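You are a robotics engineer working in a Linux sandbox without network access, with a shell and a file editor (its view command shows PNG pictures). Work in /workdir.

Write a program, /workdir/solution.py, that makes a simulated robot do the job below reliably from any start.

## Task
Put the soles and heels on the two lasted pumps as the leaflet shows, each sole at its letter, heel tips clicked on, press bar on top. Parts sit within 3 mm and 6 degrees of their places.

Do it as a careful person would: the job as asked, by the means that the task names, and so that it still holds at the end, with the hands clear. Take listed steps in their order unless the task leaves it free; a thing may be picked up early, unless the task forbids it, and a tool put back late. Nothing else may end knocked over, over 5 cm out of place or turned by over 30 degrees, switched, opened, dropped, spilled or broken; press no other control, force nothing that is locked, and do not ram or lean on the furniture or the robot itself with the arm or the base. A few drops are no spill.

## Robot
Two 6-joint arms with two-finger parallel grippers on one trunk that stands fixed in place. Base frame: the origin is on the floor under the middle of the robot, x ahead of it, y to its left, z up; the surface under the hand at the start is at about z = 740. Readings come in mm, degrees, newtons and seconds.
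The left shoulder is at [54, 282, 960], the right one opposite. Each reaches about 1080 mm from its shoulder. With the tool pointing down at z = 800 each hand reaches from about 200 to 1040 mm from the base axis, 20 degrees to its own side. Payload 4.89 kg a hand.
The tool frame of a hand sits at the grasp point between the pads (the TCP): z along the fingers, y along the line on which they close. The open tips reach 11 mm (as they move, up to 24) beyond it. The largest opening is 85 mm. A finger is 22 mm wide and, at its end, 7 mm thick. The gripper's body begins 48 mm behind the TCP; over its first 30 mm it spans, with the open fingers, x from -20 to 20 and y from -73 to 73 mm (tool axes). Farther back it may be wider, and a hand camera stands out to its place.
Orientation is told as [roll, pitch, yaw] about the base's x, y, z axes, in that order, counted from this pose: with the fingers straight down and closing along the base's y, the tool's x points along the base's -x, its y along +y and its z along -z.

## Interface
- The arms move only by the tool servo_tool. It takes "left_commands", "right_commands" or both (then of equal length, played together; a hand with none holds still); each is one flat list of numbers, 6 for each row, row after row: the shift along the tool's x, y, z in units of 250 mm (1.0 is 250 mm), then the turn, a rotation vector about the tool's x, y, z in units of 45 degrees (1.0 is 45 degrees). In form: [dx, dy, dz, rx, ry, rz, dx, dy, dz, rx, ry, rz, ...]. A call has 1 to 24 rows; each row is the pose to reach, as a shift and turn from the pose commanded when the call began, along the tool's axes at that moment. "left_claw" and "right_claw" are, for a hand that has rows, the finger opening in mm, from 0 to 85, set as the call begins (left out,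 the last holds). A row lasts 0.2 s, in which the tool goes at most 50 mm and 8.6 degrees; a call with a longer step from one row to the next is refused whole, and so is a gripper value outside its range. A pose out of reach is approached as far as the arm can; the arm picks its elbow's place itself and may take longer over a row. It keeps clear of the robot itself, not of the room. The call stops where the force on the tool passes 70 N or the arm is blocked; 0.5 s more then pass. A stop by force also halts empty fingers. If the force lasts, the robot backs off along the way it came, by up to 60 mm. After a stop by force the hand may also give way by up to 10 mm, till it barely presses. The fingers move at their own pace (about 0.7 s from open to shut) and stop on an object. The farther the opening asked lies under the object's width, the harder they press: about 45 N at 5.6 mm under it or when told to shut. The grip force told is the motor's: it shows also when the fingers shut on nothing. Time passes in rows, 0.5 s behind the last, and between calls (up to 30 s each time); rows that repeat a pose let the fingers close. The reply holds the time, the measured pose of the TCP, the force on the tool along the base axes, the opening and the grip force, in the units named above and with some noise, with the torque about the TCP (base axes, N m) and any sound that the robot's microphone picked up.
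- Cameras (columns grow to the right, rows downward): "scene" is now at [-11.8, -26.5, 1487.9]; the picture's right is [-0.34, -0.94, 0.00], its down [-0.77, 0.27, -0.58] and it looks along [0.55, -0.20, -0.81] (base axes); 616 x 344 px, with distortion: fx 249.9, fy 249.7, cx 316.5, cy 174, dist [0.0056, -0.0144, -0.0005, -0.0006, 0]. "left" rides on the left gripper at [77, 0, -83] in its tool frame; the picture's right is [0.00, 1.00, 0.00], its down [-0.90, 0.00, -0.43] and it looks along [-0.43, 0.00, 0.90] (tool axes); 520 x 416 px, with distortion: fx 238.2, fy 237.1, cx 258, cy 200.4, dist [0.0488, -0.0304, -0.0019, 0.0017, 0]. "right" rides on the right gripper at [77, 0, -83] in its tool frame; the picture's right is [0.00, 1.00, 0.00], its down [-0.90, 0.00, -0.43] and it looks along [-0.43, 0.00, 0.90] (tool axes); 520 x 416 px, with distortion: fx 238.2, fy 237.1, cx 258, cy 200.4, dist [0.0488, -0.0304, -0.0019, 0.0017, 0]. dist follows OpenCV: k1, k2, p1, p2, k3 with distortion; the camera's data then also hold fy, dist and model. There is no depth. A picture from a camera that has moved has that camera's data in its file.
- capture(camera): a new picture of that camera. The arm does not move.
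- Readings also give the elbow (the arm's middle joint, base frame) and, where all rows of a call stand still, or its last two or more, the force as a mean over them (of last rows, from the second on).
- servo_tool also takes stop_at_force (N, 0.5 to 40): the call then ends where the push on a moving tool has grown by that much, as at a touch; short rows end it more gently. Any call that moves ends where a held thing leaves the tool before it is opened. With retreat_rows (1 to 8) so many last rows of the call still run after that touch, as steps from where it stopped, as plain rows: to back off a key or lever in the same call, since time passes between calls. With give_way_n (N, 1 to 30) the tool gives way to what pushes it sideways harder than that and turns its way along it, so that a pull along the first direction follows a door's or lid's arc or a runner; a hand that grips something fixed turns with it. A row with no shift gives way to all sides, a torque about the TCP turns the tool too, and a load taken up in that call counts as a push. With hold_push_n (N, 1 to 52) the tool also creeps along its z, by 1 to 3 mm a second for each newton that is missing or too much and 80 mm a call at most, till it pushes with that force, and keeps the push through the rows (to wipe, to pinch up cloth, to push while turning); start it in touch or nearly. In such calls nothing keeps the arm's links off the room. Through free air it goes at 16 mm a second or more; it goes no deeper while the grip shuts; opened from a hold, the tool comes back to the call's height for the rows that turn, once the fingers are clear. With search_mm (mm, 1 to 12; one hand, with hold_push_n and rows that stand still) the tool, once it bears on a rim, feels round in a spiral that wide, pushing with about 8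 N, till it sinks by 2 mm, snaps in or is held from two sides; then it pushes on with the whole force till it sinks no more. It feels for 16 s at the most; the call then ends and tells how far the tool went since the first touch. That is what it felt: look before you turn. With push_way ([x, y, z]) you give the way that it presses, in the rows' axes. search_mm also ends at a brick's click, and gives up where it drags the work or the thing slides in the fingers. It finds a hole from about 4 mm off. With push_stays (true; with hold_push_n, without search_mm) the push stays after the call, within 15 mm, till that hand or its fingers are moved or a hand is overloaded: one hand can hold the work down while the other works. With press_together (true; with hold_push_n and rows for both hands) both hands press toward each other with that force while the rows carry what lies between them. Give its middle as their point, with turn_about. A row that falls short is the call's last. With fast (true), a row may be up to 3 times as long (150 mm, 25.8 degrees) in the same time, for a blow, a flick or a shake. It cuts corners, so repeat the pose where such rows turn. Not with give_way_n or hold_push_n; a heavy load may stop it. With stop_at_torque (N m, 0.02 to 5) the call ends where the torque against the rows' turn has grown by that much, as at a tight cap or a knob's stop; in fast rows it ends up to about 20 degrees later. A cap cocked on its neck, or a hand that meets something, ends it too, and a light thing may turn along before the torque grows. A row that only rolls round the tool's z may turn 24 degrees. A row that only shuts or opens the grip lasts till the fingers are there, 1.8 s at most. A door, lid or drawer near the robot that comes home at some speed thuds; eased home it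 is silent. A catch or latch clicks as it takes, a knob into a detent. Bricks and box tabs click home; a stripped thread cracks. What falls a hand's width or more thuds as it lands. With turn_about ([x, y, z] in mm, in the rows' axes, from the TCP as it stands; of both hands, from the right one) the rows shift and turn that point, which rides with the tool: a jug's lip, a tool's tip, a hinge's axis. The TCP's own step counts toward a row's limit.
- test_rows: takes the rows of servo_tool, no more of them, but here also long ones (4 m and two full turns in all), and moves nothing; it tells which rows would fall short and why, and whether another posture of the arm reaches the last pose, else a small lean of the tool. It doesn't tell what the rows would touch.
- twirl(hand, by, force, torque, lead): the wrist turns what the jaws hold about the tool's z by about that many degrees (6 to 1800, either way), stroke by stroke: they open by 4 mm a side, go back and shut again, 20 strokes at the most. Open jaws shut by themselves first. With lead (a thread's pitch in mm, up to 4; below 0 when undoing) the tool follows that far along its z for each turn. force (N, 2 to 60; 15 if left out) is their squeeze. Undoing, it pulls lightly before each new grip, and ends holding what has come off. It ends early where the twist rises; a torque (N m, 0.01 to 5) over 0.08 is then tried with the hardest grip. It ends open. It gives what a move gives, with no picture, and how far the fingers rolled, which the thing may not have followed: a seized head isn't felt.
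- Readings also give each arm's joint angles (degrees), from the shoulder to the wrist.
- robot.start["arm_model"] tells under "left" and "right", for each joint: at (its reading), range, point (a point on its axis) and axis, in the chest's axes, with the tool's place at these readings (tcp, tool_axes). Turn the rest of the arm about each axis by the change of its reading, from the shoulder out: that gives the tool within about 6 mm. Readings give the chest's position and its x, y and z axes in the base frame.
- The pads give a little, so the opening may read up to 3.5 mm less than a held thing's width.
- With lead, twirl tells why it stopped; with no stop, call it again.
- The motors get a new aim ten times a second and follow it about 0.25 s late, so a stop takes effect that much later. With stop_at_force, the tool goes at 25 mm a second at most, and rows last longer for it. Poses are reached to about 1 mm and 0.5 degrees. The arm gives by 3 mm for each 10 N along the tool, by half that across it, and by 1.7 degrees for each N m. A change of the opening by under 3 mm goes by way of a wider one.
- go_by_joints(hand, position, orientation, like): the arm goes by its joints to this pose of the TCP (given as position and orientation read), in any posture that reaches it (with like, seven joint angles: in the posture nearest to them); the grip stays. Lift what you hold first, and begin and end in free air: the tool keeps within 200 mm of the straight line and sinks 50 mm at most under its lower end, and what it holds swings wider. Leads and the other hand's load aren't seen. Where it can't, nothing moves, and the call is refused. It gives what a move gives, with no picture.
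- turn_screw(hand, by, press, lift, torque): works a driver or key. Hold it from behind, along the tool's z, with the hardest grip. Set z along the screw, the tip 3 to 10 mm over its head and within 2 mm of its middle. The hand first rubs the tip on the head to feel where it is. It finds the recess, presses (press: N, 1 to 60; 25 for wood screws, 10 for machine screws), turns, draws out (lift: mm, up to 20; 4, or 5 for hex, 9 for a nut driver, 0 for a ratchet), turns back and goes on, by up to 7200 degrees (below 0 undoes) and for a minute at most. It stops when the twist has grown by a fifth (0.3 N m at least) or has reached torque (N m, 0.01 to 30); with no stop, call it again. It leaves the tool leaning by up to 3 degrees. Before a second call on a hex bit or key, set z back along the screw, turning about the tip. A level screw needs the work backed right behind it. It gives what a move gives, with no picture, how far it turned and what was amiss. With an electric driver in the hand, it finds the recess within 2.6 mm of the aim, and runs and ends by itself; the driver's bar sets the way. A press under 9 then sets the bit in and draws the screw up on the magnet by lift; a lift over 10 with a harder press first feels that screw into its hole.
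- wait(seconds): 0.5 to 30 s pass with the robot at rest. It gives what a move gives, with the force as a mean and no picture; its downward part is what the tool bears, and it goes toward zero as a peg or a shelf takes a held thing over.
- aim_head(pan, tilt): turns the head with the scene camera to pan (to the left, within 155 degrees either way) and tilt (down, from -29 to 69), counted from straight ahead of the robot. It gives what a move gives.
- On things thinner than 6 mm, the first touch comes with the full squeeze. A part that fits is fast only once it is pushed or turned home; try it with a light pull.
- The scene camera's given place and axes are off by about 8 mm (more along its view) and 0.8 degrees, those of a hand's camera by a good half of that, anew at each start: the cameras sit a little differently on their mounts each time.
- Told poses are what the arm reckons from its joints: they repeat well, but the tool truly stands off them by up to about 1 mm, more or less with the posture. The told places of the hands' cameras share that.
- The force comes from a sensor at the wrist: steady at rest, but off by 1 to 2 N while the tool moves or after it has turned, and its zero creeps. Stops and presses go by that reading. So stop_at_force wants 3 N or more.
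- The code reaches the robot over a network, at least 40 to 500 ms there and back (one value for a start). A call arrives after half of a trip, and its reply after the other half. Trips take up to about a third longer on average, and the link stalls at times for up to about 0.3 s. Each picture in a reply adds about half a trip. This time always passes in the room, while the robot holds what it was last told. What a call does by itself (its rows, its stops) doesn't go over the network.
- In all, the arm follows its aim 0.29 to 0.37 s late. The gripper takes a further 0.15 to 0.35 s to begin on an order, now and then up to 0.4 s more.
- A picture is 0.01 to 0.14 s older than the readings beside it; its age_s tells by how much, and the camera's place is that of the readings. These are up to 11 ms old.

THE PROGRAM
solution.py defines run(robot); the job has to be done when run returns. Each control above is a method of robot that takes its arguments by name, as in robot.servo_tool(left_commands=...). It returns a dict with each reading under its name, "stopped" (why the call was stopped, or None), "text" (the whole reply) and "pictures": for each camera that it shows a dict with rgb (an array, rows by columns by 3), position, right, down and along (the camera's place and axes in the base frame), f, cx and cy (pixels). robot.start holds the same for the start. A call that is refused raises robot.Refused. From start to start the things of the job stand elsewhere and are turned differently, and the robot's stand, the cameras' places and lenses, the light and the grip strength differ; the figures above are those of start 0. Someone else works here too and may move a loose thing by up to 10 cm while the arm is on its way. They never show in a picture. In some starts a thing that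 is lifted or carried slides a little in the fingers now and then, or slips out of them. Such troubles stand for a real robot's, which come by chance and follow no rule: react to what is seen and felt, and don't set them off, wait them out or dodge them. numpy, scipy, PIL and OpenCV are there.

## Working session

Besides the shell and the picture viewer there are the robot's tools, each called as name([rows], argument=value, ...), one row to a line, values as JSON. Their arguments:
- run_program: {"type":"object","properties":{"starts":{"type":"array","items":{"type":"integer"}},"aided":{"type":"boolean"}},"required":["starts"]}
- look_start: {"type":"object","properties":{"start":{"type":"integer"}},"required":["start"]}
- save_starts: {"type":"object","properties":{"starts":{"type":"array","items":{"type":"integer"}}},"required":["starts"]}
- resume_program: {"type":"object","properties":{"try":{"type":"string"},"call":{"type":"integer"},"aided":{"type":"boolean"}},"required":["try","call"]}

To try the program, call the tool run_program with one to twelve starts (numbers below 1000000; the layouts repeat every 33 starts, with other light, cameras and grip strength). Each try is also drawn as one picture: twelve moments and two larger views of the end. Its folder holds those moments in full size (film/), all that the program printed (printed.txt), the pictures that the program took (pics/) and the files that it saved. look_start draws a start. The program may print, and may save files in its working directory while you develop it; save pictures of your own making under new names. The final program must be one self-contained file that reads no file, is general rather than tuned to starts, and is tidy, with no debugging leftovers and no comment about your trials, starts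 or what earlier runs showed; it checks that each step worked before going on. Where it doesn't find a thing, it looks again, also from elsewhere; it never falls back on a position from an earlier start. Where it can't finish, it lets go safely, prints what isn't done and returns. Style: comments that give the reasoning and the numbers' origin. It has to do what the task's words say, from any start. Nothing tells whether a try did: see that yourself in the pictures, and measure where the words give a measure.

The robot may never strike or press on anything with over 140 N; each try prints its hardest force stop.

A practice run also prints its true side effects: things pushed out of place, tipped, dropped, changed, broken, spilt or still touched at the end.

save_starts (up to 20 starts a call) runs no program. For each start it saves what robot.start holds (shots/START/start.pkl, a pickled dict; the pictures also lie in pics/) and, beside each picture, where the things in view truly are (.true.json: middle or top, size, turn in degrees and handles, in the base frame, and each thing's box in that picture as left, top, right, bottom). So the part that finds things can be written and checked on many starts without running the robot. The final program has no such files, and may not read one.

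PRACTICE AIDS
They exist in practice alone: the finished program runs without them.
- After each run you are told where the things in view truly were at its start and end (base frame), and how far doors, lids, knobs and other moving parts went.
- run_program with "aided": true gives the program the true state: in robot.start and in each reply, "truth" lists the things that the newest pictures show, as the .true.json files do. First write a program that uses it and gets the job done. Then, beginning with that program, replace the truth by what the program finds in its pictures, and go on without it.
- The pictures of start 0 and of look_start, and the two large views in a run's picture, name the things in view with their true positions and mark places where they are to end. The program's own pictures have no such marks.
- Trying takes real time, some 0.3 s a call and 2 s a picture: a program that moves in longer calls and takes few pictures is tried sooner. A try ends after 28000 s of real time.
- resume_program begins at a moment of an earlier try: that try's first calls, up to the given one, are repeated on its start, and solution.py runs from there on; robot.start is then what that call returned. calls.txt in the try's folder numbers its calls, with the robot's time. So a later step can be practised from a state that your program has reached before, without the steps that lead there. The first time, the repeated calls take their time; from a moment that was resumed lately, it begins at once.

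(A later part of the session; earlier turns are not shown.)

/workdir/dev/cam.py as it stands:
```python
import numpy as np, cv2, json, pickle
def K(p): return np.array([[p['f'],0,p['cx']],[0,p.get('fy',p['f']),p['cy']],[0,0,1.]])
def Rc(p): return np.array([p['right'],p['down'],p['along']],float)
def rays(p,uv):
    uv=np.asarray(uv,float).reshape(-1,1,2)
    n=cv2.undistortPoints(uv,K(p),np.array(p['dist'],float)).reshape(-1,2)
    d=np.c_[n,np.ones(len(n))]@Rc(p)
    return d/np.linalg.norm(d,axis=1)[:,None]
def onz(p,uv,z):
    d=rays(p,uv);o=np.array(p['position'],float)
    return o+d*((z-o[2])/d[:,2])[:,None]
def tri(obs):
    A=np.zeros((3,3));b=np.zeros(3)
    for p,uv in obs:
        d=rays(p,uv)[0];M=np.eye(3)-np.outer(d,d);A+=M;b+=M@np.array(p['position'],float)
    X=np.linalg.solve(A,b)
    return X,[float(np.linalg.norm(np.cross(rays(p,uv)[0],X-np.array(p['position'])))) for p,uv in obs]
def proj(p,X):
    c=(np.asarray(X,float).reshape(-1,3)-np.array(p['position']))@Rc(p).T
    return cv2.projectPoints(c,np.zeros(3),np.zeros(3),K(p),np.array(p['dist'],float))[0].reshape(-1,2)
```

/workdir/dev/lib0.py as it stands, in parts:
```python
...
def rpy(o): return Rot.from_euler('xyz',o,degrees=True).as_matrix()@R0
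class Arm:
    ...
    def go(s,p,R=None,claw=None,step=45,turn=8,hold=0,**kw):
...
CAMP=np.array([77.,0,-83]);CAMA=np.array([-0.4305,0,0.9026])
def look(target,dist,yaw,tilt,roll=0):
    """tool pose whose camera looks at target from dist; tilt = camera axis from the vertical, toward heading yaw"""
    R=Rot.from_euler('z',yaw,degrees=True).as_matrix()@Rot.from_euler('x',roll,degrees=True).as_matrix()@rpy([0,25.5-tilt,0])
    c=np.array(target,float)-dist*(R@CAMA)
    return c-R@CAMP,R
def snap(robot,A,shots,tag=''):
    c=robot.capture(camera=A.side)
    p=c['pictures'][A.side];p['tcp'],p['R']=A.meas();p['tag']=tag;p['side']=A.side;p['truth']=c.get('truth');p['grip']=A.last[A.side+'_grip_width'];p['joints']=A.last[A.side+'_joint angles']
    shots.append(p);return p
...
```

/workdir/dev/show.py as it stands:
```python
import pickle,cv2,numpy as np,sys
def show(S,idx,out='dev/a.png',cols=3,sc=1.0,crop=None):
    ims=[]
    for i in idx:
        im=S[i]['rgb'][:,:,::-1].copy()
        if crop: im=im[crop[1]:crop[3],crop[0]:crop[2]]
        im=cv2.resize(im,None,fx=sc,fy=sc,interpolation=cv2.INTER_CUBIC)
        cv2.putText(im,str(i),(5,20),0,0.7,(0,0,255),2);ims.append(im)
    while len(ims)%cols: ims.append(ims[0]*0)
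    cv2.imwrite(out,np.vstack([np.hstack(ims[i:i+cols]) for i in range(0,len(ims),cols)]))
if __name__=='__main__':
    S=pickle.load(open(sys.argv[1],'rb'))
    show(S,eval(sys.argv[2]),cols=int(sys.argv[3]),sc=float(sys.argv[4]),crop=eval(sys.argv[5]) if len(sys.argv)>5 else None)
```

View /workdir/dev/a.png

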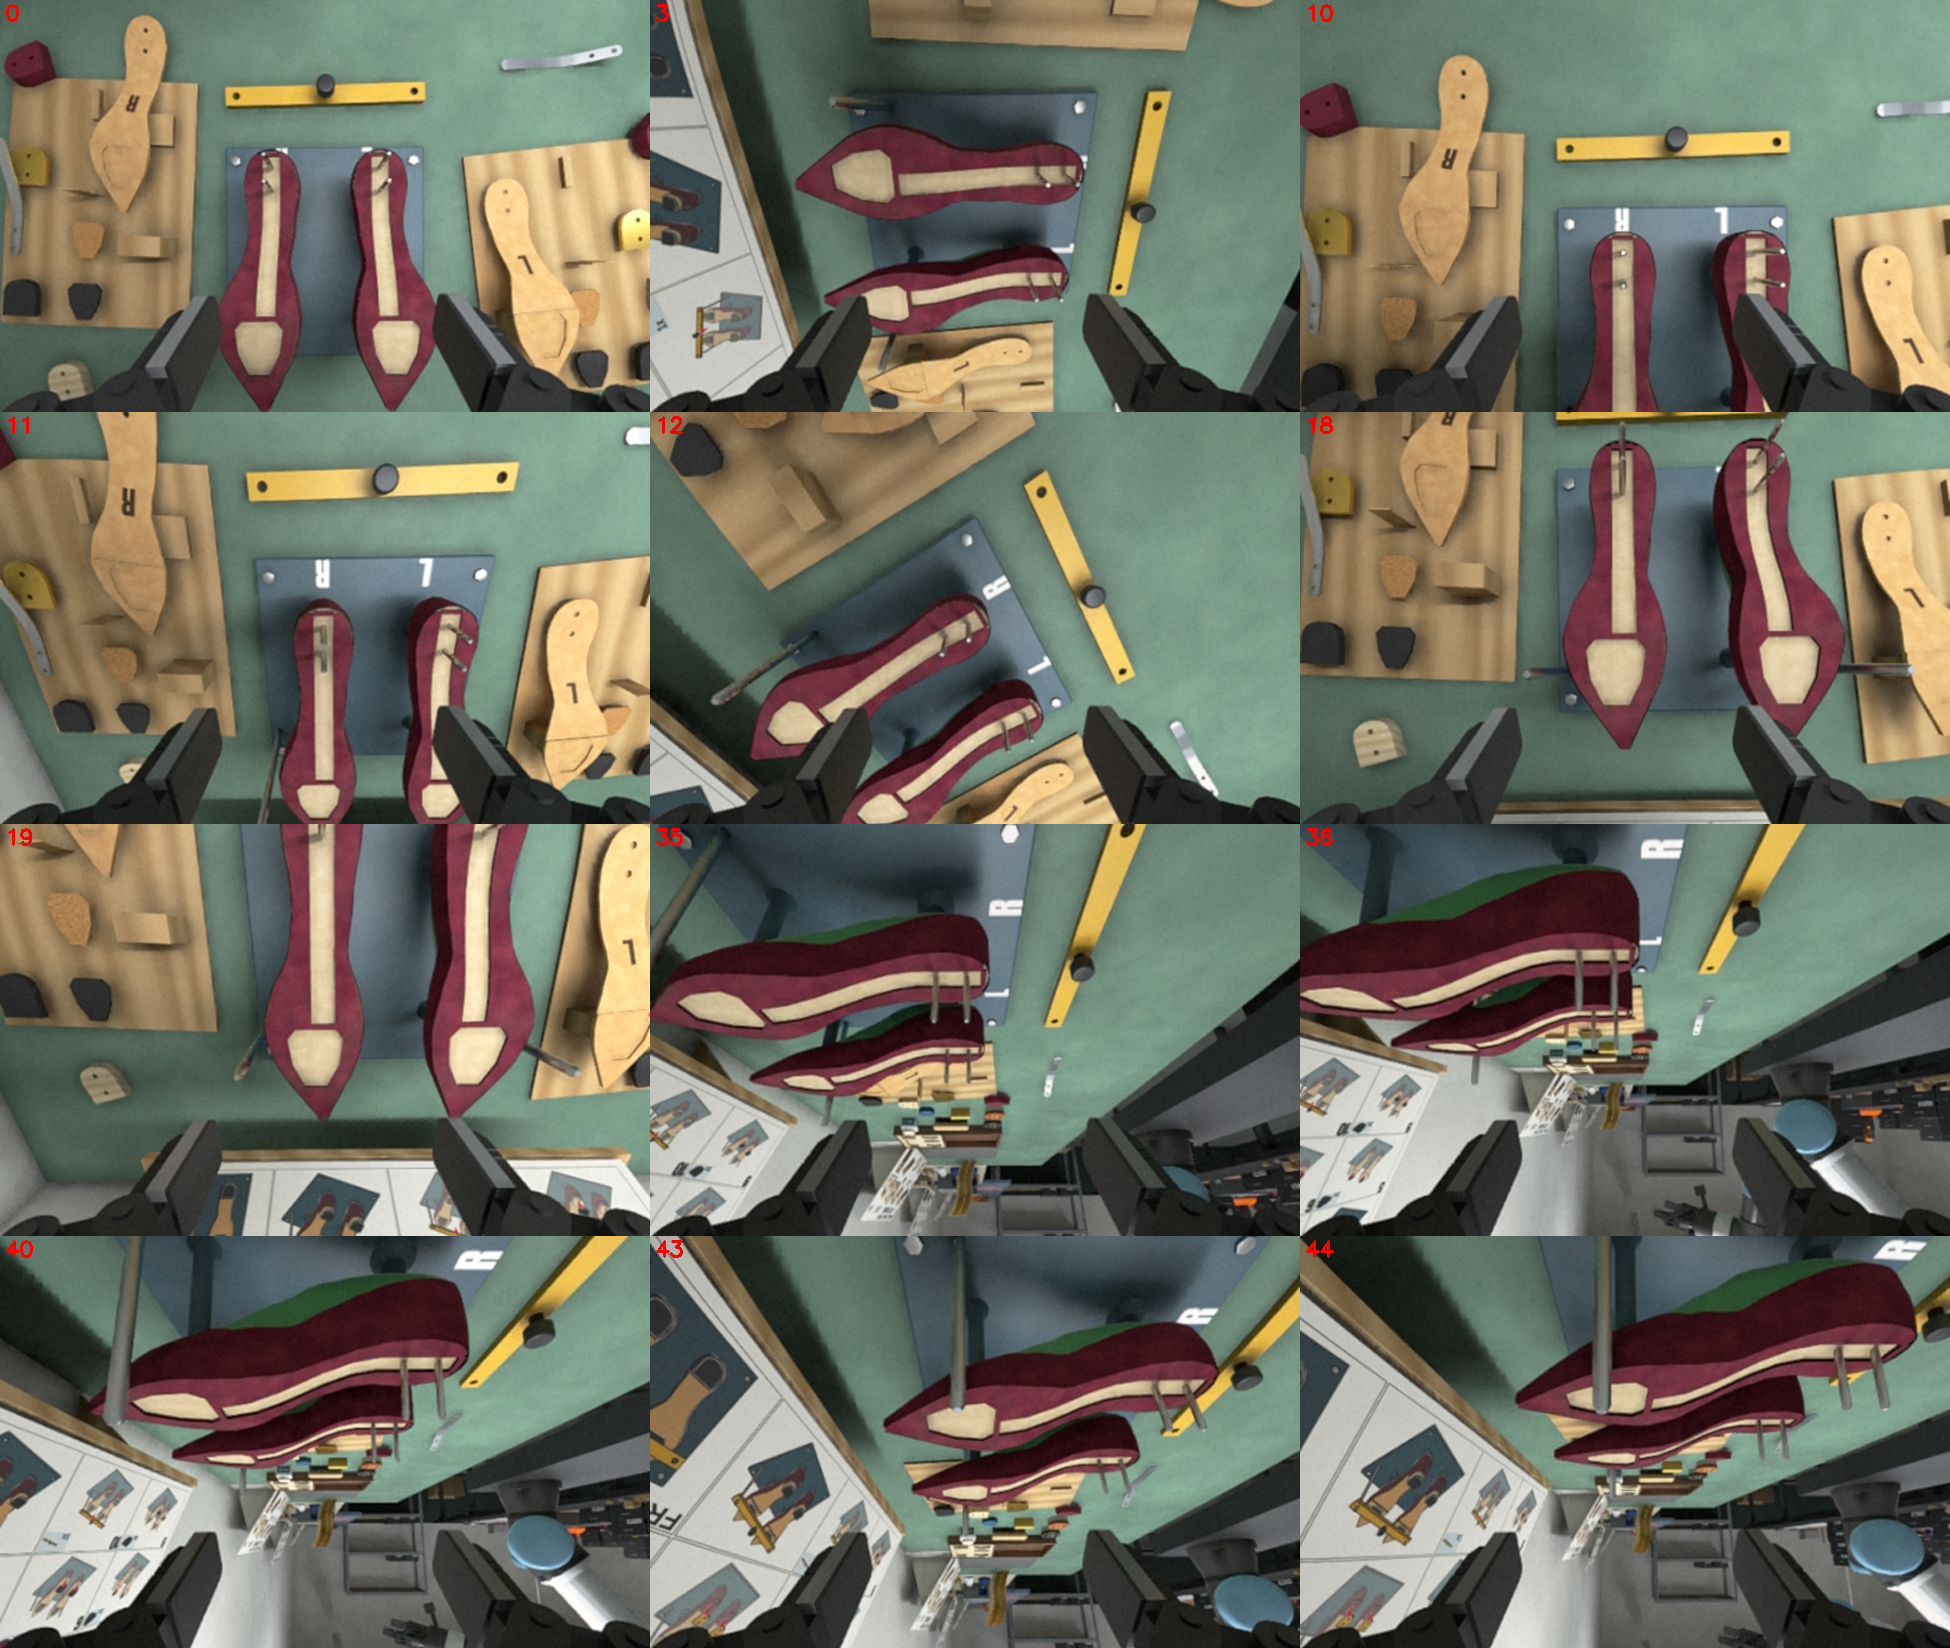

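```bash
cd /workdir; cat > dev/ba.py <<'E'
import sys; sys.path.insert(0,'dev')
from cam import *
from scipy.optimize import least_squares
from scipy.sparse import lil_matrix
from scipy.spatial.transform import Rotation as Rot
def ortho(p):
    U,_,V=np.linalg.svd(Rc(p));return U@V
def ba(S,verbose=True,sig=(0.4,0.06)):
    G=np.array([cv2.cvtColor(s['rgb'],cv2.COLOR_RGB2GRAY) for s in S])
    m=np.ones(G[0].shape,np.uint8)*255
    cv2.fillPoly(m,[np.array([[0,290],[70,280],[140,215],[195,215],[195,340],[325,340],[325,215],[385,215],[450,280],[520,290],[520,416],[0,416]])],0)
    m2=cv2.resize(m,None,fx=2,fy=2)
    sift=cv2.SIFT_create(1500,contrastThreshold=0.015,enable_precise_upscale=True)
    F=[]
    for g,s in zip(G,S):
        k,d=sift.detectAndCompute(cv2.resize(g,None,fx=2,fy=2,interpolation=cv2.INTER_CUBIC),m2)
        ok=[i for i,x in enumerate(k) if 4<x.size<26]
        uv=(np.array([k[i].pt for i in ok])+0.5)/2-0.5
        F.append((uv,d[ok],rays(s,uv)))
    par={}
    def find(a):
        while par.setdefault(a,a)!=a:a=par[a]
        return a
    bf=cv2.BFMatcher()
    for i in range(len(S)):
        for j in range(i):
            if len(F[i][0])<3 or len(F[j][0])<3: continue
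            b=np.array(S[i]['position'])-S[j]['position']
            for a,c in bf.knnMatch(F[i][1],F[j][1],2):
                if a.distance<0.7*c.distance and a.distance<200:
                    n=np.cross(F[i][2][a.queryIdx],F[j][2][a.trainIdx])
                    if abs(n@b)/np.linalg.norm(n)<10:
                        X,e=tri([(S[i],F[i][0][a.queryIdx]),(S[j],F[j][0][a.trainIdx])])
                        if 700<X[2]<1200: par[find((i,a.queryIdx))]=find((j,a.trainIdx))
    T={}
    for a in list(par):T.setdefault(find(a),[]).append(a)
    P=[];obs=[]
    for t in T.values():
        if len(set(a for a,_ in t))<3:continue
        X,e=tri([(S[i],F[i][0][k]) for i,k in t])
        if max(e)>12 or not 700<X[2]<1200:continue
        for i,k in t:obs.append((i,len(P),*F[i][0][k]))
        P.append(X)
    obs=np.array(obs);P=np.array(P);n=len(S)
    R=np.array([ortho(s) for s in S]);C=np.array([s['position'] for s in S])
    def cams(x):
        h=x[:6];v=x[8:8+6*n].reshape(n,6)
        Rn=Rot.from_rotvec(h[3:]+v[:,3:],degrees=True).as_matrix()@R
        return Rn,C+np.einsum('nji,j->ni',R,h[:3])+v[:,:3]
    x=np.r_[np.zeros(8+6*n),P.ravel()]
    for it in range(3):
        ci=obs[:,0].astype(int);pi=obs[:,1].astype(int)
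        def res(x):
            Rn,Cn=cams(x);X=x[8+6*n:].reshape(-1,3)
            c=np.einsum('nij,nj->ni',Rn[ci],X[pi]-Cn[ci])
            uv=cv2.projectPoints(c,np.zeros(3),np.zeros(3),K(S[0]),np.array(S[0]['dist'],float))[0].reshape(-1,2)+x[6:8]
            return np.r_[((uv-obs[:,2:])/0.4).ravel(),(x[8:8+6*n].reshape(n,6)/np.repeat(sig,3)).ravel(),x[6:8]/0.01]
        for k in range(12):
            r=res(x);m_=2*len(obs)
            J=np.zeros((len(r),len(x)),np.float32)
            for q in range(8):
                d=np.zeros(len(x));d[q]=1e-3;J[:,q]=(res(x+d)-r)/1e-3
            for q in range(6):
                d=np.zeros(len(x));d[8+q:8+6*n:6]=1e-3;g=(res(x+d)-r)/1e-3
                J[np.arange(m_),8+6*np.repeat(ci,2)+q]=g[:m_];J[m_+6*np.arange(n)+q,8+6*np.arange(n)+q]=g[m_+6*np.arange(n)+q]
            for q in range(3):
                d=np.zeros(len(x));d[8+6*n+q::3]=1e-3;g=(res(x+d)-r)/1e-3
                J[np.arange(m_),8+6*n+3*np.repeat(pi,2)+q]=g[:m_]
            import scipy.sparse as sp
            J=sp.csr_matrix(J).astype(float)
            w=np.ones(len(r));e=np.repeat(np.linalg.norm(r[:m_].reshape(-1,2),axis=1),2);w[:m_]=1/(1+(e/(8 if it==0 and k<4 else 2))**2)
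            H=(J.T@sp.diags(w)@J).toarray()+1e-4*np.eye(len(x))
            x=x-np.linalg.solve(H,J.T@(w*r))
        e=np.linalg.norm(res(x)[:2*len(obs)].reshape(-1,2),axis=1)*0.4
        if verbose:print(len(obs),len(P),'med',np.median(e),'h',x[:8].round(2),'sd',np.sqrt(np.diag(np.linalg.inv(H))[:6]).round(2),'v',x[8:8+6*n].reshape(n,6).std(0).round(2))
        obs=obs[e<(2,1.2,1.2)[it]]
    Rn,Cn=cams(x)
    for s,a,b in zip(S,Rn,Cn):
        s['raw']=(s['position'],Rc(s));s['position']=b;s['right'],s['down'],s['along']=a
    return x[8+6*n:].reshape(-1,3),x[8:8+6*n].reshape(n,6)
if __name__=='__main__':
    S=pickle.load(open(sys.argv[1],'rb'))
    for s in S[:6]:print(((s['position']-s['tcp'])@s['R']).round(2),(Rc(s)@s['R']).round(3).ravel())
    P,v=ba(S)
    print(np.histogram(P[:,2],bins=np.arange(736,762,1)))
    pickle.dump(S,open(sys.argv[2],'wb'))
E
time python3 dev/ba.py runs/005_start0/shots.pkl dev/jig0.pkl
```

```text
[ 75.92   0.57 -83.71] [-0.001  1.     0.    -0.903 -0.001 -0.43  -0.431 -0.001  0.903]
[ 75.78   0.62 -83.41] [ 0.001  1.     0.001 -0.903  0.001 -0.43  -0.43  -0.001  0.903]
[ 7.563e+01  7.000e-02 -8.325e+01] [ 0.     1.     0.001 -0.903  0.    -0.43  -0.43  -0.001  0.903]
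[ 76.08  -0.9  -83.17] [-0.001  1.     0.    -0.904 -0.001 -0.428 -0.428 -0.001  0.904]
[ 77.18  -0.75 -83.22] [ 0.     1.    -0.    -0.903  0.    -0.429 -0.429  0.     0.903]
[ 75.89   0.55 -83.07] [-0.     1.     0.001 -0.903 -0.    -0.43  -0.43  -0.001  0.903]
4965 932 med 0.32927042839754794 h [-1.83  5.81 -0.98 -0.71 -0.39 -0.57 -0.   -0.  ] sd [0.1  0.13 0.29 0.02 0.02 0.03] v [0.2  0.19 0.27 0.03 0.02 0.03]
4563 932 med 0.294557514164412 h [-1.82  5.82 -0.97 -0.71 -0.39 -0.56 -0.   -0.  ] sd [0.1  0.13 0.29 0.02 0.02 0.03] v [0.21 0.19 0.25 0.03 0.02 0.03]
4267 932 med 0.262063226253566 h [-1.81  5.83 -1.01 -0.71 -0.39 -0.56 -0.   -0.  ] sd [0.11 0.14 0.29 0.02 0.02 0.03] v [0.2  0.19 0.26 0.03 0.02 0.03]
(array([ 7,  1,  4,  3,  8, 15, 13, 11, 17, 26, 21, 28, 22, 28, 43, 19, 28,
       26, 25, 19, 24, 20, 20, 17,  8]), array([736, 737, 738, 739, 740, 741, 742, 743, 744, 745, 746, 747, 748,
       749, 750, 751, 752, 753, 754, 755, 756, 757, 758, 759, 760, 761]))
real	0m50.344s
user	0m55.756s
sys	0m4.432s
```

```bash
cd /workdir; cat >> dev/lib0.py <<'E'
def ik(side,p,R):
    s=1 if side=='right' else -1
    B=np.array([60,-420*s,960.]);W=p-242*R[:,2]-B
    r=np.hypot(W[0],W[1])
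    if r<200:return None
    th=np.arctan2(W[1],W[0])-s*np.arcsin(134/r)
    e=np.array([np.cos(th),np.sin(th),0]);n=np.array([-e[1],e[0],0])
    a=np.cross(R[:,2],n);a/=np.linalg.norm(a)
    P5=W-100*a;P4=P5-s*127*n
    d=np.hypot(P4@e,P4[2])
    if d>810 or d<200:return None
    el=np.arctan2(P4[2],P4@e)+np.arccos((425**2+d*d-392**2)/(2*425*d))
    E=425*(np.cos(el)*e+[0,0,np.sin(el)])
    j7=np.degrees(np.arctan2(R[:,1]@a,-R[:,0]@a))
    return dict(E=E+B,P4=P4+B,P5=P5+B,W=W+B,j7=j7*s,d=d)
def safe(side,p,R,wall):
    k=ik(side,p,R)
    if k is None or abs(k['j7'])>168:return False
    pts=[k['E'],k['P4'],k['P5'],k['W'],p+R@CAMP,p+R@[0,40,-60],p+R@[0,-40,-60]]
    return min(q[1] for q in pts)>wall+70 and min(k['P4'][2],k['W'][2],k['P5'][2])>850 and min(p[2]-25,(p+R@CAMP)[2]-35)>775
E
cat dev/lib0.py > solution.py; cat >> solution.py <<'E'
def run(robot):
    L=Arm(robot,'left');A=Arm(robot,'right')
    shots=[]
    L.go([450,500,1200])
    T=[('lift',[348,-469,750],150),('block',[413,-566,752],150),('shank',[397,-305,750],150),('shank2',[402,-92,750],150),('bar',[477,-160,760],260),
       ('sole_h',[580,-394,765],160),('sole',[653,-384,780],230),('sole_t',[720,-375,792],170),('trim',[628,-545,758],160),('cork',[713,-455,757],170),('pad',[790,-445,758],170),('tip',[797,-522,760],160)]
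    for name,c,d in T:
        A.go([A.p[0],A.p[1],1020]);A.go([c[0],c[1]+30,1020],rpy([0,0,0]),hold=3);snap(robot,A,shots,name+'_top')
        V=[(0,0),(0,25),(0,45),(-45,30),(-90,25),(-135,20),(0,20),(45,20),(90,20),(135,20)]
        if name in('lift','shank','block'):V=V[:4]+[(-90,25),(-90,60),(-135,55),(-135,20),(0,20),(0,65),(45,60),(45,20),(90,20),(135,20)]
        if name.startswith('sole'):V=[(0,0),(0,25),(0,45),(45,20),(90,20),(90,45),(135,20)]
        if name=='shank2':V=[(0,0),(0,25),(0,60),(45,30),(90,30),(100,65)]
        for yaw,tilt in V:
            p,R=look(c,d,yaw,tilt)
            if not safe('right',p,R,-632):continue
            r=A.go(p,R,hold=3)
            if r['stopped']: print(name,yaw,tilt)
            snap(robot,A,shots,name)
    print([(i,s['tag']) for i,s in enumerate(shots) if s['tag'].endswith('top')],len(shots))
    print(ik('right',A.p,A.R),r['right_joint angles'],r['right_elbow'])
    pickle.dump(shots,open('shots.pkl','wb'))
    A.go([A.p[0],A.p[1],1020]);r=A.go([500,-300,1020],rpy([0,0,0]))
    print(r['t'],r['right_position'],r['right_orientation'],r['right_wrist_force'])
    for k in range(5):
        r=robot.wait(seconds=0.5);print(r['t'],r['right_position'],r['right_orientation'],r['right_wrist_force'])
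E
```

```text
(no output)
```

run_program(starts=[28], aided=true)

```text
start 28: the program ran to its end; ended at 274 s after 174 calls; force stops 1, the hardest at 70 N; side effects: none; picture: runs/006_start28/film.png
truly, at the start (base frame, mm): steel shank middle [402.0, -92.0, 752.0], turned -170.0 degrees; cork filler middle [693.0, 119.0, 755.0], turned -90.0 degrees; left outsole middle [440.0, 95.0, 758.0], turned 115.0 degrees; grip pad middle [771.0, 119.0, 756.0], turned -90.0 degrees; heel block middle [607.0, 283.0, 748.0], turned -125.0 degrees; heel trim middle [601.0, 197.0, 756.0], turned -90.0 degrees; heel lift middle [426.0, 279.0, 746.0], turned 113.0 degrees; steel shank middle [397.0, -305.0, 752.0], turned -46.0 degrees; cork filler middle [714.0, -452.0, 755.0], turned -82.0 degrees; right outsole middle [653.0, -384.0, 774.0], turned -82.0 degrees; grip pad middle [792.0, -441.0, 756.0], turned -82.0 degrees; heel block middle [413.0, -566.0, 748.0], turned -53.0 degrees; heel trim middle [634.0, -543.0, 756.0], turned -82.0 degrees; heel lift middle [348.0, -469.0, 746.0], turned -63.0 degrees; press bar middle [477.0, -160.0, 758.0], turned -90.0 degrees; heel tip middle [769.0, 197.0, 758.0], turned -90.0 degrees
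truly, at the end (base frame, mm): steel shank middle [402.0, -92.0, 752.0], turned -170.0 degrees; cork filler middle [693.0, 119.0, 755.0], turned -90.0 degrees; left outsole middle [440.0, 95.0, 758.0], turned 115.0 degrees; grip pad middle [771.0, 119.0, 756.0], turned -90.0 degrees; heel block middle [607.0, 283.0, 748.0], turned -125.0 degrees; heel trim middle [601.0, 197.0, 756.0], turned -90.0 degrees; heel lift middle [426.0, 279.0, 746.0], turned 113.0 degrees; steel shank middle [397.0, -305.0, 752.0], turned -46.0 degrees; cork filler middle [714.0, -452.0, 755.0], turned -82.0 degrees; right outsole middle [653.0, -384.0, 774.0], turned -82.0 degrees; grip pad middle [792.0, -441.0, 756.0], turned -82.0 degrees; heel block middle [413.0, -566.0, 748.0], turned -53.0 degrees; heel trim middle [634.0, -543.0, 756.0], turned -82.0 degrees; heel lift middle [348.0, -469.0, 746.0], turned -63.0 degrees; press bar middle [477.0, -160.0, 758.0], turned -90.0 degrees; heel tip middle [769.0, 197.0, 758.0], turned -90.0 degrees
STOP stopped in row 7 (right hand): the force on the tool passed its limit at 70 N (the readings are from after the stop); the commanded pose is now the measured one
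pad 0 0
[(0, 'lift_top'), (4, 'block_top'), (6, 'shank_top'), (17, 'shank2_top'), (22, 'bar_top'), (33, 'sole_h_top'), (40, 'sole_top'), (47, 'sole_t_top'), (54, 'trim_top'), (55, 'cork_top'), (65, 'pad_top'), (75, 'tip_top')] 76
{'E': array([ 290.10078476, -486.00294383, 1311.17266445]), 'P4': array([ 665.85930697, -586.50459583, 1262.        ]), 'P5': array([ 700.87633291, -464.42753863, 1262.        ]), 'W': array([ 797., -492., 1262.]), 'j7': np.float64(-16.005201053868927), 'd': np.float64(697.09703792126)} [-11.0, 39.9, 0.0, 85.0, 129.5, 93.1, -146.1] [329.0, -465.0, 1286.1]
267.9 [499.3, -298.7, 1019.7] [-0.1, -0.3, -0.1] [0.2, -0.3, 0.0]
269.1 [499.8, -299.0, 1019.6] [-0.1, -0.2, -0.1] [-0.1, -0.5, 0.1]
270.2 [499.9, -298.8, 1019.7] [-0.1, -0.2, -0.1] [-0.1, -0.1, 0.0]
271.4 [499.9, -298.8, 1019.7] [-0.1, -0.2, -0.1] [0.0, -0.2, -0.5]
272.6 [499.9, -298.8, 1019.7] [-0.1, -0.2, -0.1] [0.0, -0.1, 0.0]
273.7 [499.8, -298.8, 1019.7] [-0.1, -0.2, -0.1] [0.0, -0.2, -0.4]
```

```bash
cd /workdir; time python3 dev/ba.py runs/006_start28/shots.pkl dev/parts28.pkl | tail -12 | cut -c1-200; python3 dev/show.py dev/parts28.pkl "[2,3,5,7,9,12,13,19,21,23,25,34,38,48,49,52,56,58,67,68]" 5 2.3 "(175,125,345,275)"
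```

```text
[ 77.35   0.85 -83.24] [-0.     1.    -0.    -0.903 -0.    -0.43  -0.43   0.     0.903]
[ 77.17  -1.3  -83.5 ] [ 0.001  1.    -0.001 -0.903  0.001 -0.43  -0.43   0.001  0.903]
[ 77.35   0.88 -82.99] [-0.     1.    -0.    -0.902 -0.001 -0.431 -0.431  0.     0.902]
[ 76.65   1.2  -83.46] [ 0.001  1.     0.001 -0.903  0.001 -0.43  -0.43  -0.     0.903]
[ 77.79   1.24 -83.33] [-0.001  1.    -0.001 -0.903 -0.001 -0.43  -0.43   0.     0.903]
[ 77.47  -0.79 -83.7 ] [ 0.001  1.     0.    -0.903  0.    -0.43  -0.43   0.     0.903]
2763 449 med 0.2815282310535333 h [-2.61  1.62 -4.14  0.17  0.16 -0.44 -0.   -0.  ] sd [0.09 0.16 0.26 0.02 0.02 0.02] v [0.13 0.18 0.18 0.02 0.02 0.03]
2439 449 med 0.23785711684748292 h [-2.6   1.62 -4.19  0.17  0.16 -0.44 -0.   -0.  ] sd [0.1  0.16 0.26 0.02 0.02 0.02] v [0.13 0.18 0.18 0.02 0.02 0.03]
2314 449 med 0.21737368435516638 h [-2.62  1.58 -4.19  0.18  0.16 -0.44 -0.   -0.  ] sd [0.1  0.16 0.26 0.02 0.02 0.02] v [0.13 0.18 0.18 0.02 0.02 0.02]
(array([ 0,  0,  2,  3,  2,  0,  7, 12,  9,  8, 12, 26, 12, 19, 27, 34, 22,
       10, 14, 15, 15, 44, 47,  7,  9]), array([736, 737, 738, 739, 740, 741, 742, 743, 744, 745, 746, 747, 748,
       749, 750, 751, 752, 753, 754, 755, 756, 757, 758, 759, 760, 761]))
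real	0m27.546s
user	0m32.177s
sys	0m1.625s
```

View /workdir/dev/a.png

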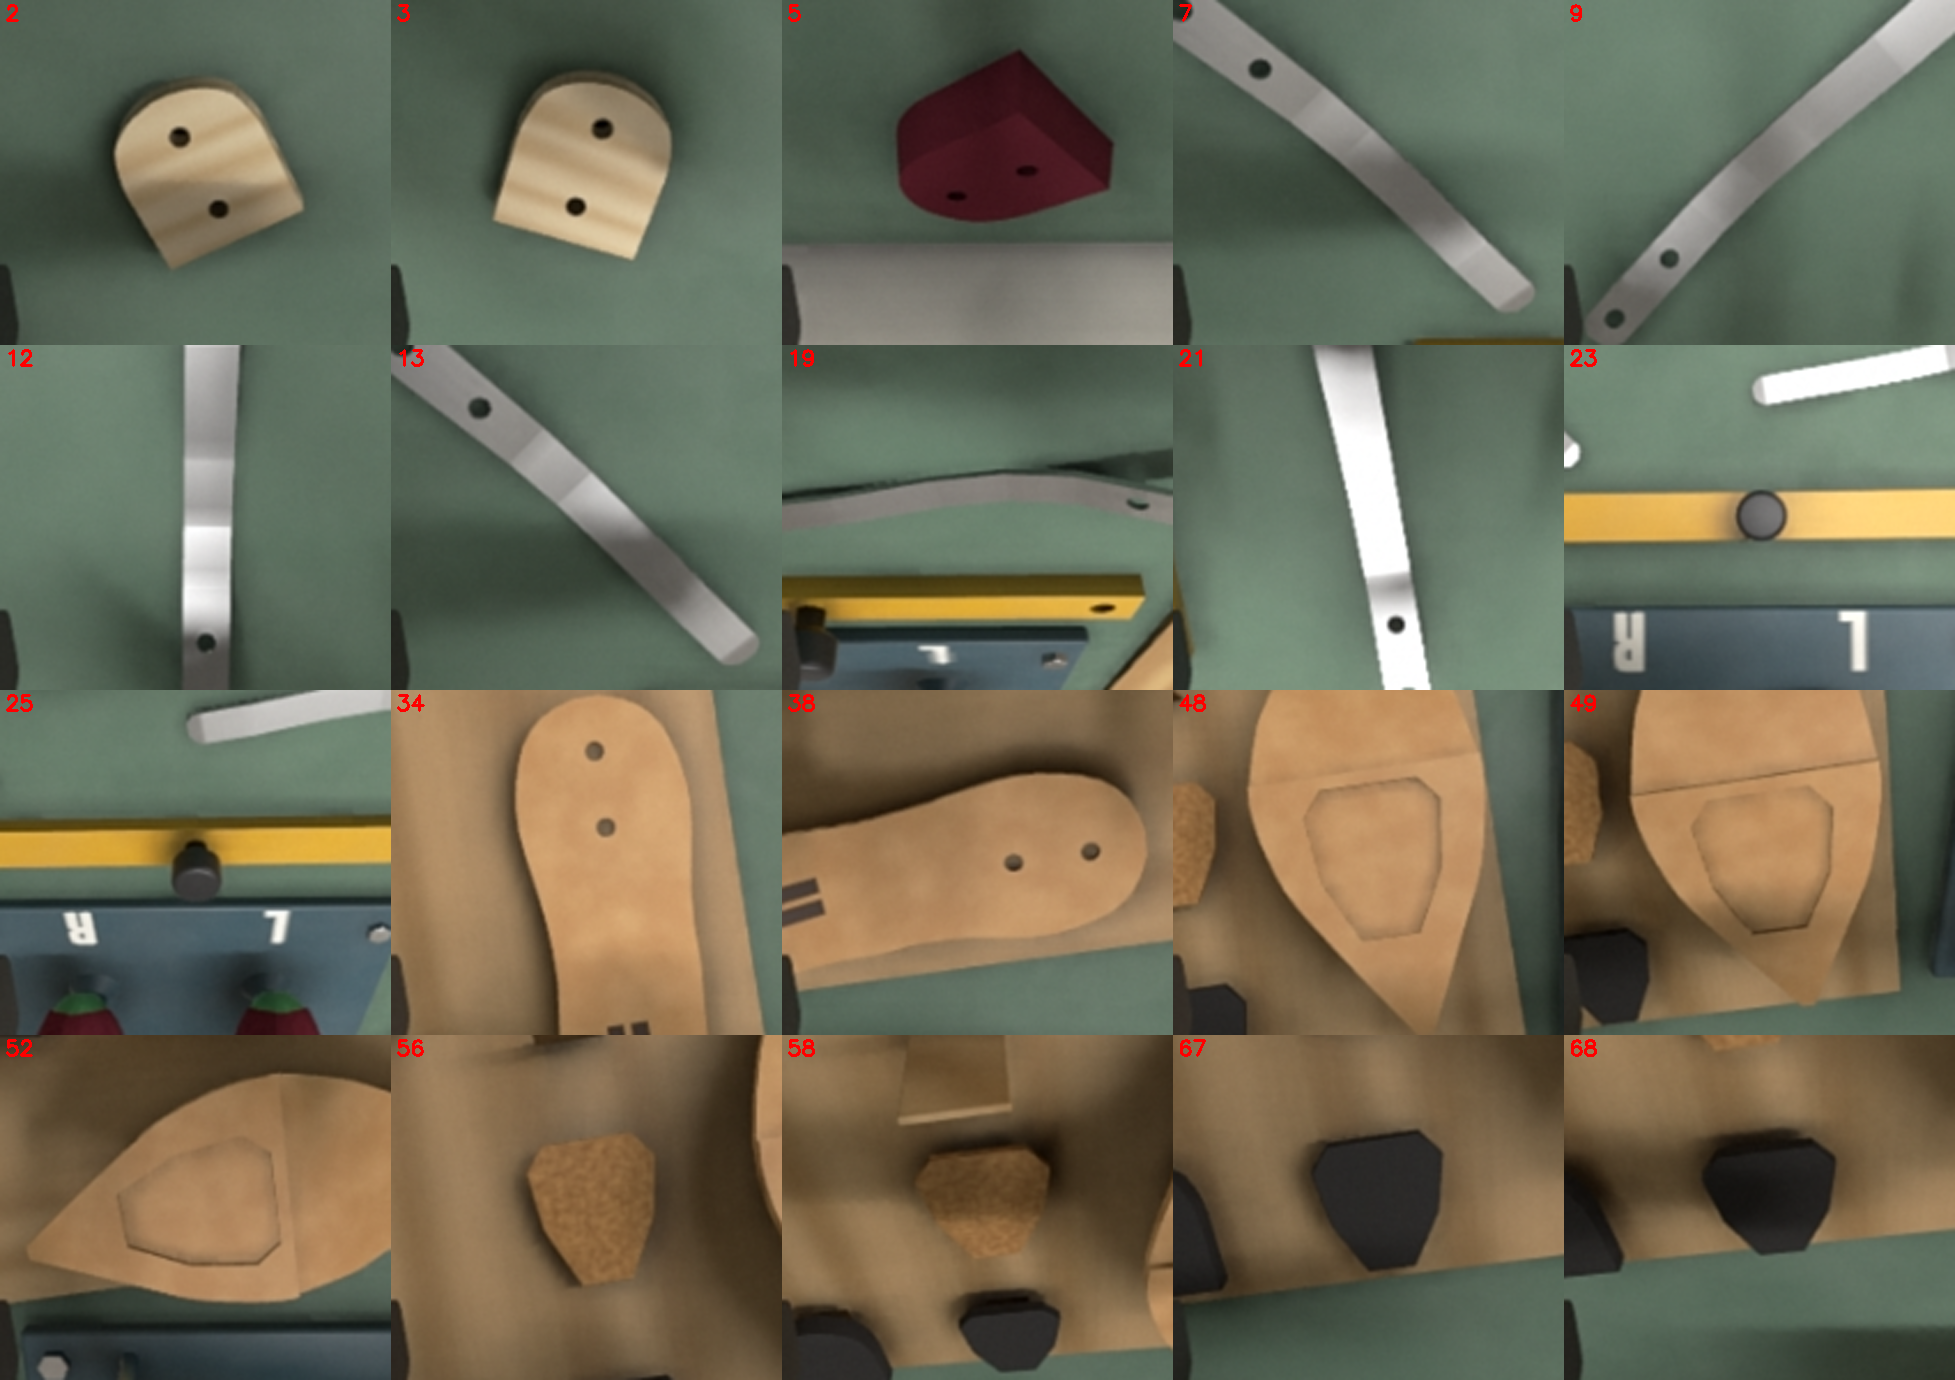

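```bash
cd /workdir; python3 -c "import matplotlib; print(matplotlib.__version__)"; python3 -c "import numba"; which gcc; cat > dev/sweep.py <<'E'
import sys; sys.path.insert(0,'dev')
from cam import *
MASK=np.ones((416,520),np.uint8)
cv2.fillPoly(MASK,[np.array([[0,295],[70,285],[145,222],[190,222],[190,340],[335,340],[335,222],[380,222],[450,285],[520,295],[520,416],[0,416]])],0)
def fproj(s,X):
    c=(X-s['position'])@Rc(s).T;z=np.maximum(c[...,2],1);x=c[...,0]/z;y=c[...,1]/z
    k1,k2,p1,p2,k3=s['dist'];r2=np.minimum(x*x+y*y,2.2);f=1+k1*r2+k2*r2*r2
    return np.stack([(x*f+2*p1*x*y+p2*(r2+2*x*x))*s['f']+s['cx'],(y*f+p1*(r2+2*y*y)+2*p2*x*y)*s['fy']+s['cy']],-1).astype(np.float32)
def warp(s,X):
    uv=fproj(s,X)
    return cv2.remap(s['rgb'].astype(np.float32),uv,None,cv2.INTER_CUBIC),cv2.remap(MASK,uv,None,cv2.INTER_NEAREST).astype(np.float32)
def frame(o,yaw):
    c,s=np.cos(np.radians(yaw)),np.sin(np.radians(yaw));return np.array(o,float),np.array([[c,-s,0],[s,c,0],[0,0,1]])
def mosaic(S,F,xs,ys,zf,maxang=50,maxd=330):
    x,y=np.meshgrid(xs,ys);X=np.stack([x,y,zf(x)+0*x],-1)@F[1].T+F[0]
    A=0;W=1e-6
    for s in S:
        im,m=warp(s,X);d=s['position']-X;r=np.linalg.norm(d,axis=-1)
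        w=m*(d[...,2]/r>np.cos(np.radians(maxang)))*(r<maxd)/r**3*1e7
        A=A+im*w[...,None];W=W+w
    return A/W[...,None]
def sweep(S,F,xs,ys,zs,**k):
    out=[]
    for z in zs:
        im=mosaic(S,F,xs,ys,lambda x:z,**k)
        out.append((np.diff(im,axis=0)**2).sum((0,2)))
    out=np.array(out);i=np.clip(out.argmax(0),1,len(zs)-2);j=np.arange(len(xs))
    a,b,c=out[i-1,j],out[i,j],out[i+1,j]
    return zs[i]+0.5*(a-c)/(a-2*b+c)*(zs[1]-zs[0])
def grid(im,xs,ys,step=10):
    im=np.clip(im,0,255).astype(np.uint8)[::-1,:,::-1].copy();ys=ys[::-1]
    for i,x in enumerate(xs):
        if abs(x/step-round(x/step))<1e-6:
            cv2.putText(im,'%d'%round(x),(i-10,12),0,0.4,(0,255,255),1)
            for j,y in enumerate(ys):
                if abs(y/step-round(y/step))<1e-6: cv2.drawMarker(im,(i,j),(0,255,255),0,5)
    for j,y in enumerate(ys):
        if abs(y/step-round(y/step))<1e-6:cv2.putText(im,'%d'%round(y),(0,j+4),0,0.4,(0,255,255),1)
    return im
E
python3 - <<'E'
import sys; sys.path.insert(0,'dev')
from sweep import *
np.set_printoptions(linewidth=200,suppress=True,precision=1)
S=pickle.load(open('dev/jig0.pkl','rb'))
F=frame([540,-225,0],0)
xs=np.arange(10,225,8.);z=sweep(S,F,xs,np.arange(-24,24,.25),np.arange(840,910,.5),maxang=60)
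print(xs,z,sep='\n')
X=np.arange(-20,270,1/6);Y=np.arange(-45,45,1/6)
a=grid(mosaic(S,F,X,Y,lambda x:np.interp(x,xs,z)),X,Y)
F=frame([540,-115,0],0)
b=grid(mosaic(S,F,X,Y,lambda x:np.interp(x,xs,z)),X,Y)
S=pickle.load(open('dev/parts28.pkl','rb'))
F=frame([653-124*np.cos(np.radians(8)),-384-124*np.sin(np.radians(8)),0],8)
xs=np.arange(4,245,8.);z=sweep(S,F,xs,np.arange(-40,40,.25),np.arange(750,800,.5),maxang=60)
print(xs,z,sep='\n')
c=grid(mosaic(S,F,X,Y,lambda x:np.interp(x,xs,z)),X,Y)
cv2.imwrite('dev/a.png',np.vstack([a,b,c]))
E
```

```text
[ 10.  18.  26.  34.  42.  50.  58.  66.  74.  82.  90.  98. 106. 114. 122. 130. 138. 146. 154. 162. 170. 178. 186. 194. 202. 210. 218.]
[886.3 908.6 842.6 837.1 839.9 841.2 843.2 841.6 826.9 845.8 852.3 841.9 841.1 844.4 848.2 852.  855.6 859.3 862.6 865.7 867.1 868.4 873.6 869.2 868.7 868.8 869.4]
[  4.  12.  20.  28.  36.  44.  52.  60.  68.  76.  84.  92. 100. 108. 116. 124. 132. 140. 148. 156. 164. 172. 180. 188. 196. 204. 212. 220. 228. 236. 244.]
[757.9 757.7 757.1 758.2 758.  758.1 758.1 758.5 760.1 761.6 764.9 767.6 771.5 775.5 779.4 782.6 786.4 789.3 791.8 793.  796.4 796.2 796.1 796.1 796.1 796.  796.3 796.2 796.3 796.4 796.4]Traceback (most recent call last):
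  File "<string>", line 1, in <module>
    import matplotlib; print(matplotlib.__version__)
    ^^^^^^^^^^^^^^^^^
ModuleNotFoundError: No module named 'matplotlib'
Traceback (most recent call last):
  File "<string>", line 1, in <module>
    import numba
ModuleNotFoundError: No module named 'numba'
which: no gcc in (/usr/local/sbin:/usr/local/bin:/usr/sbin:/usr/bin:/sbin:/bin)
```

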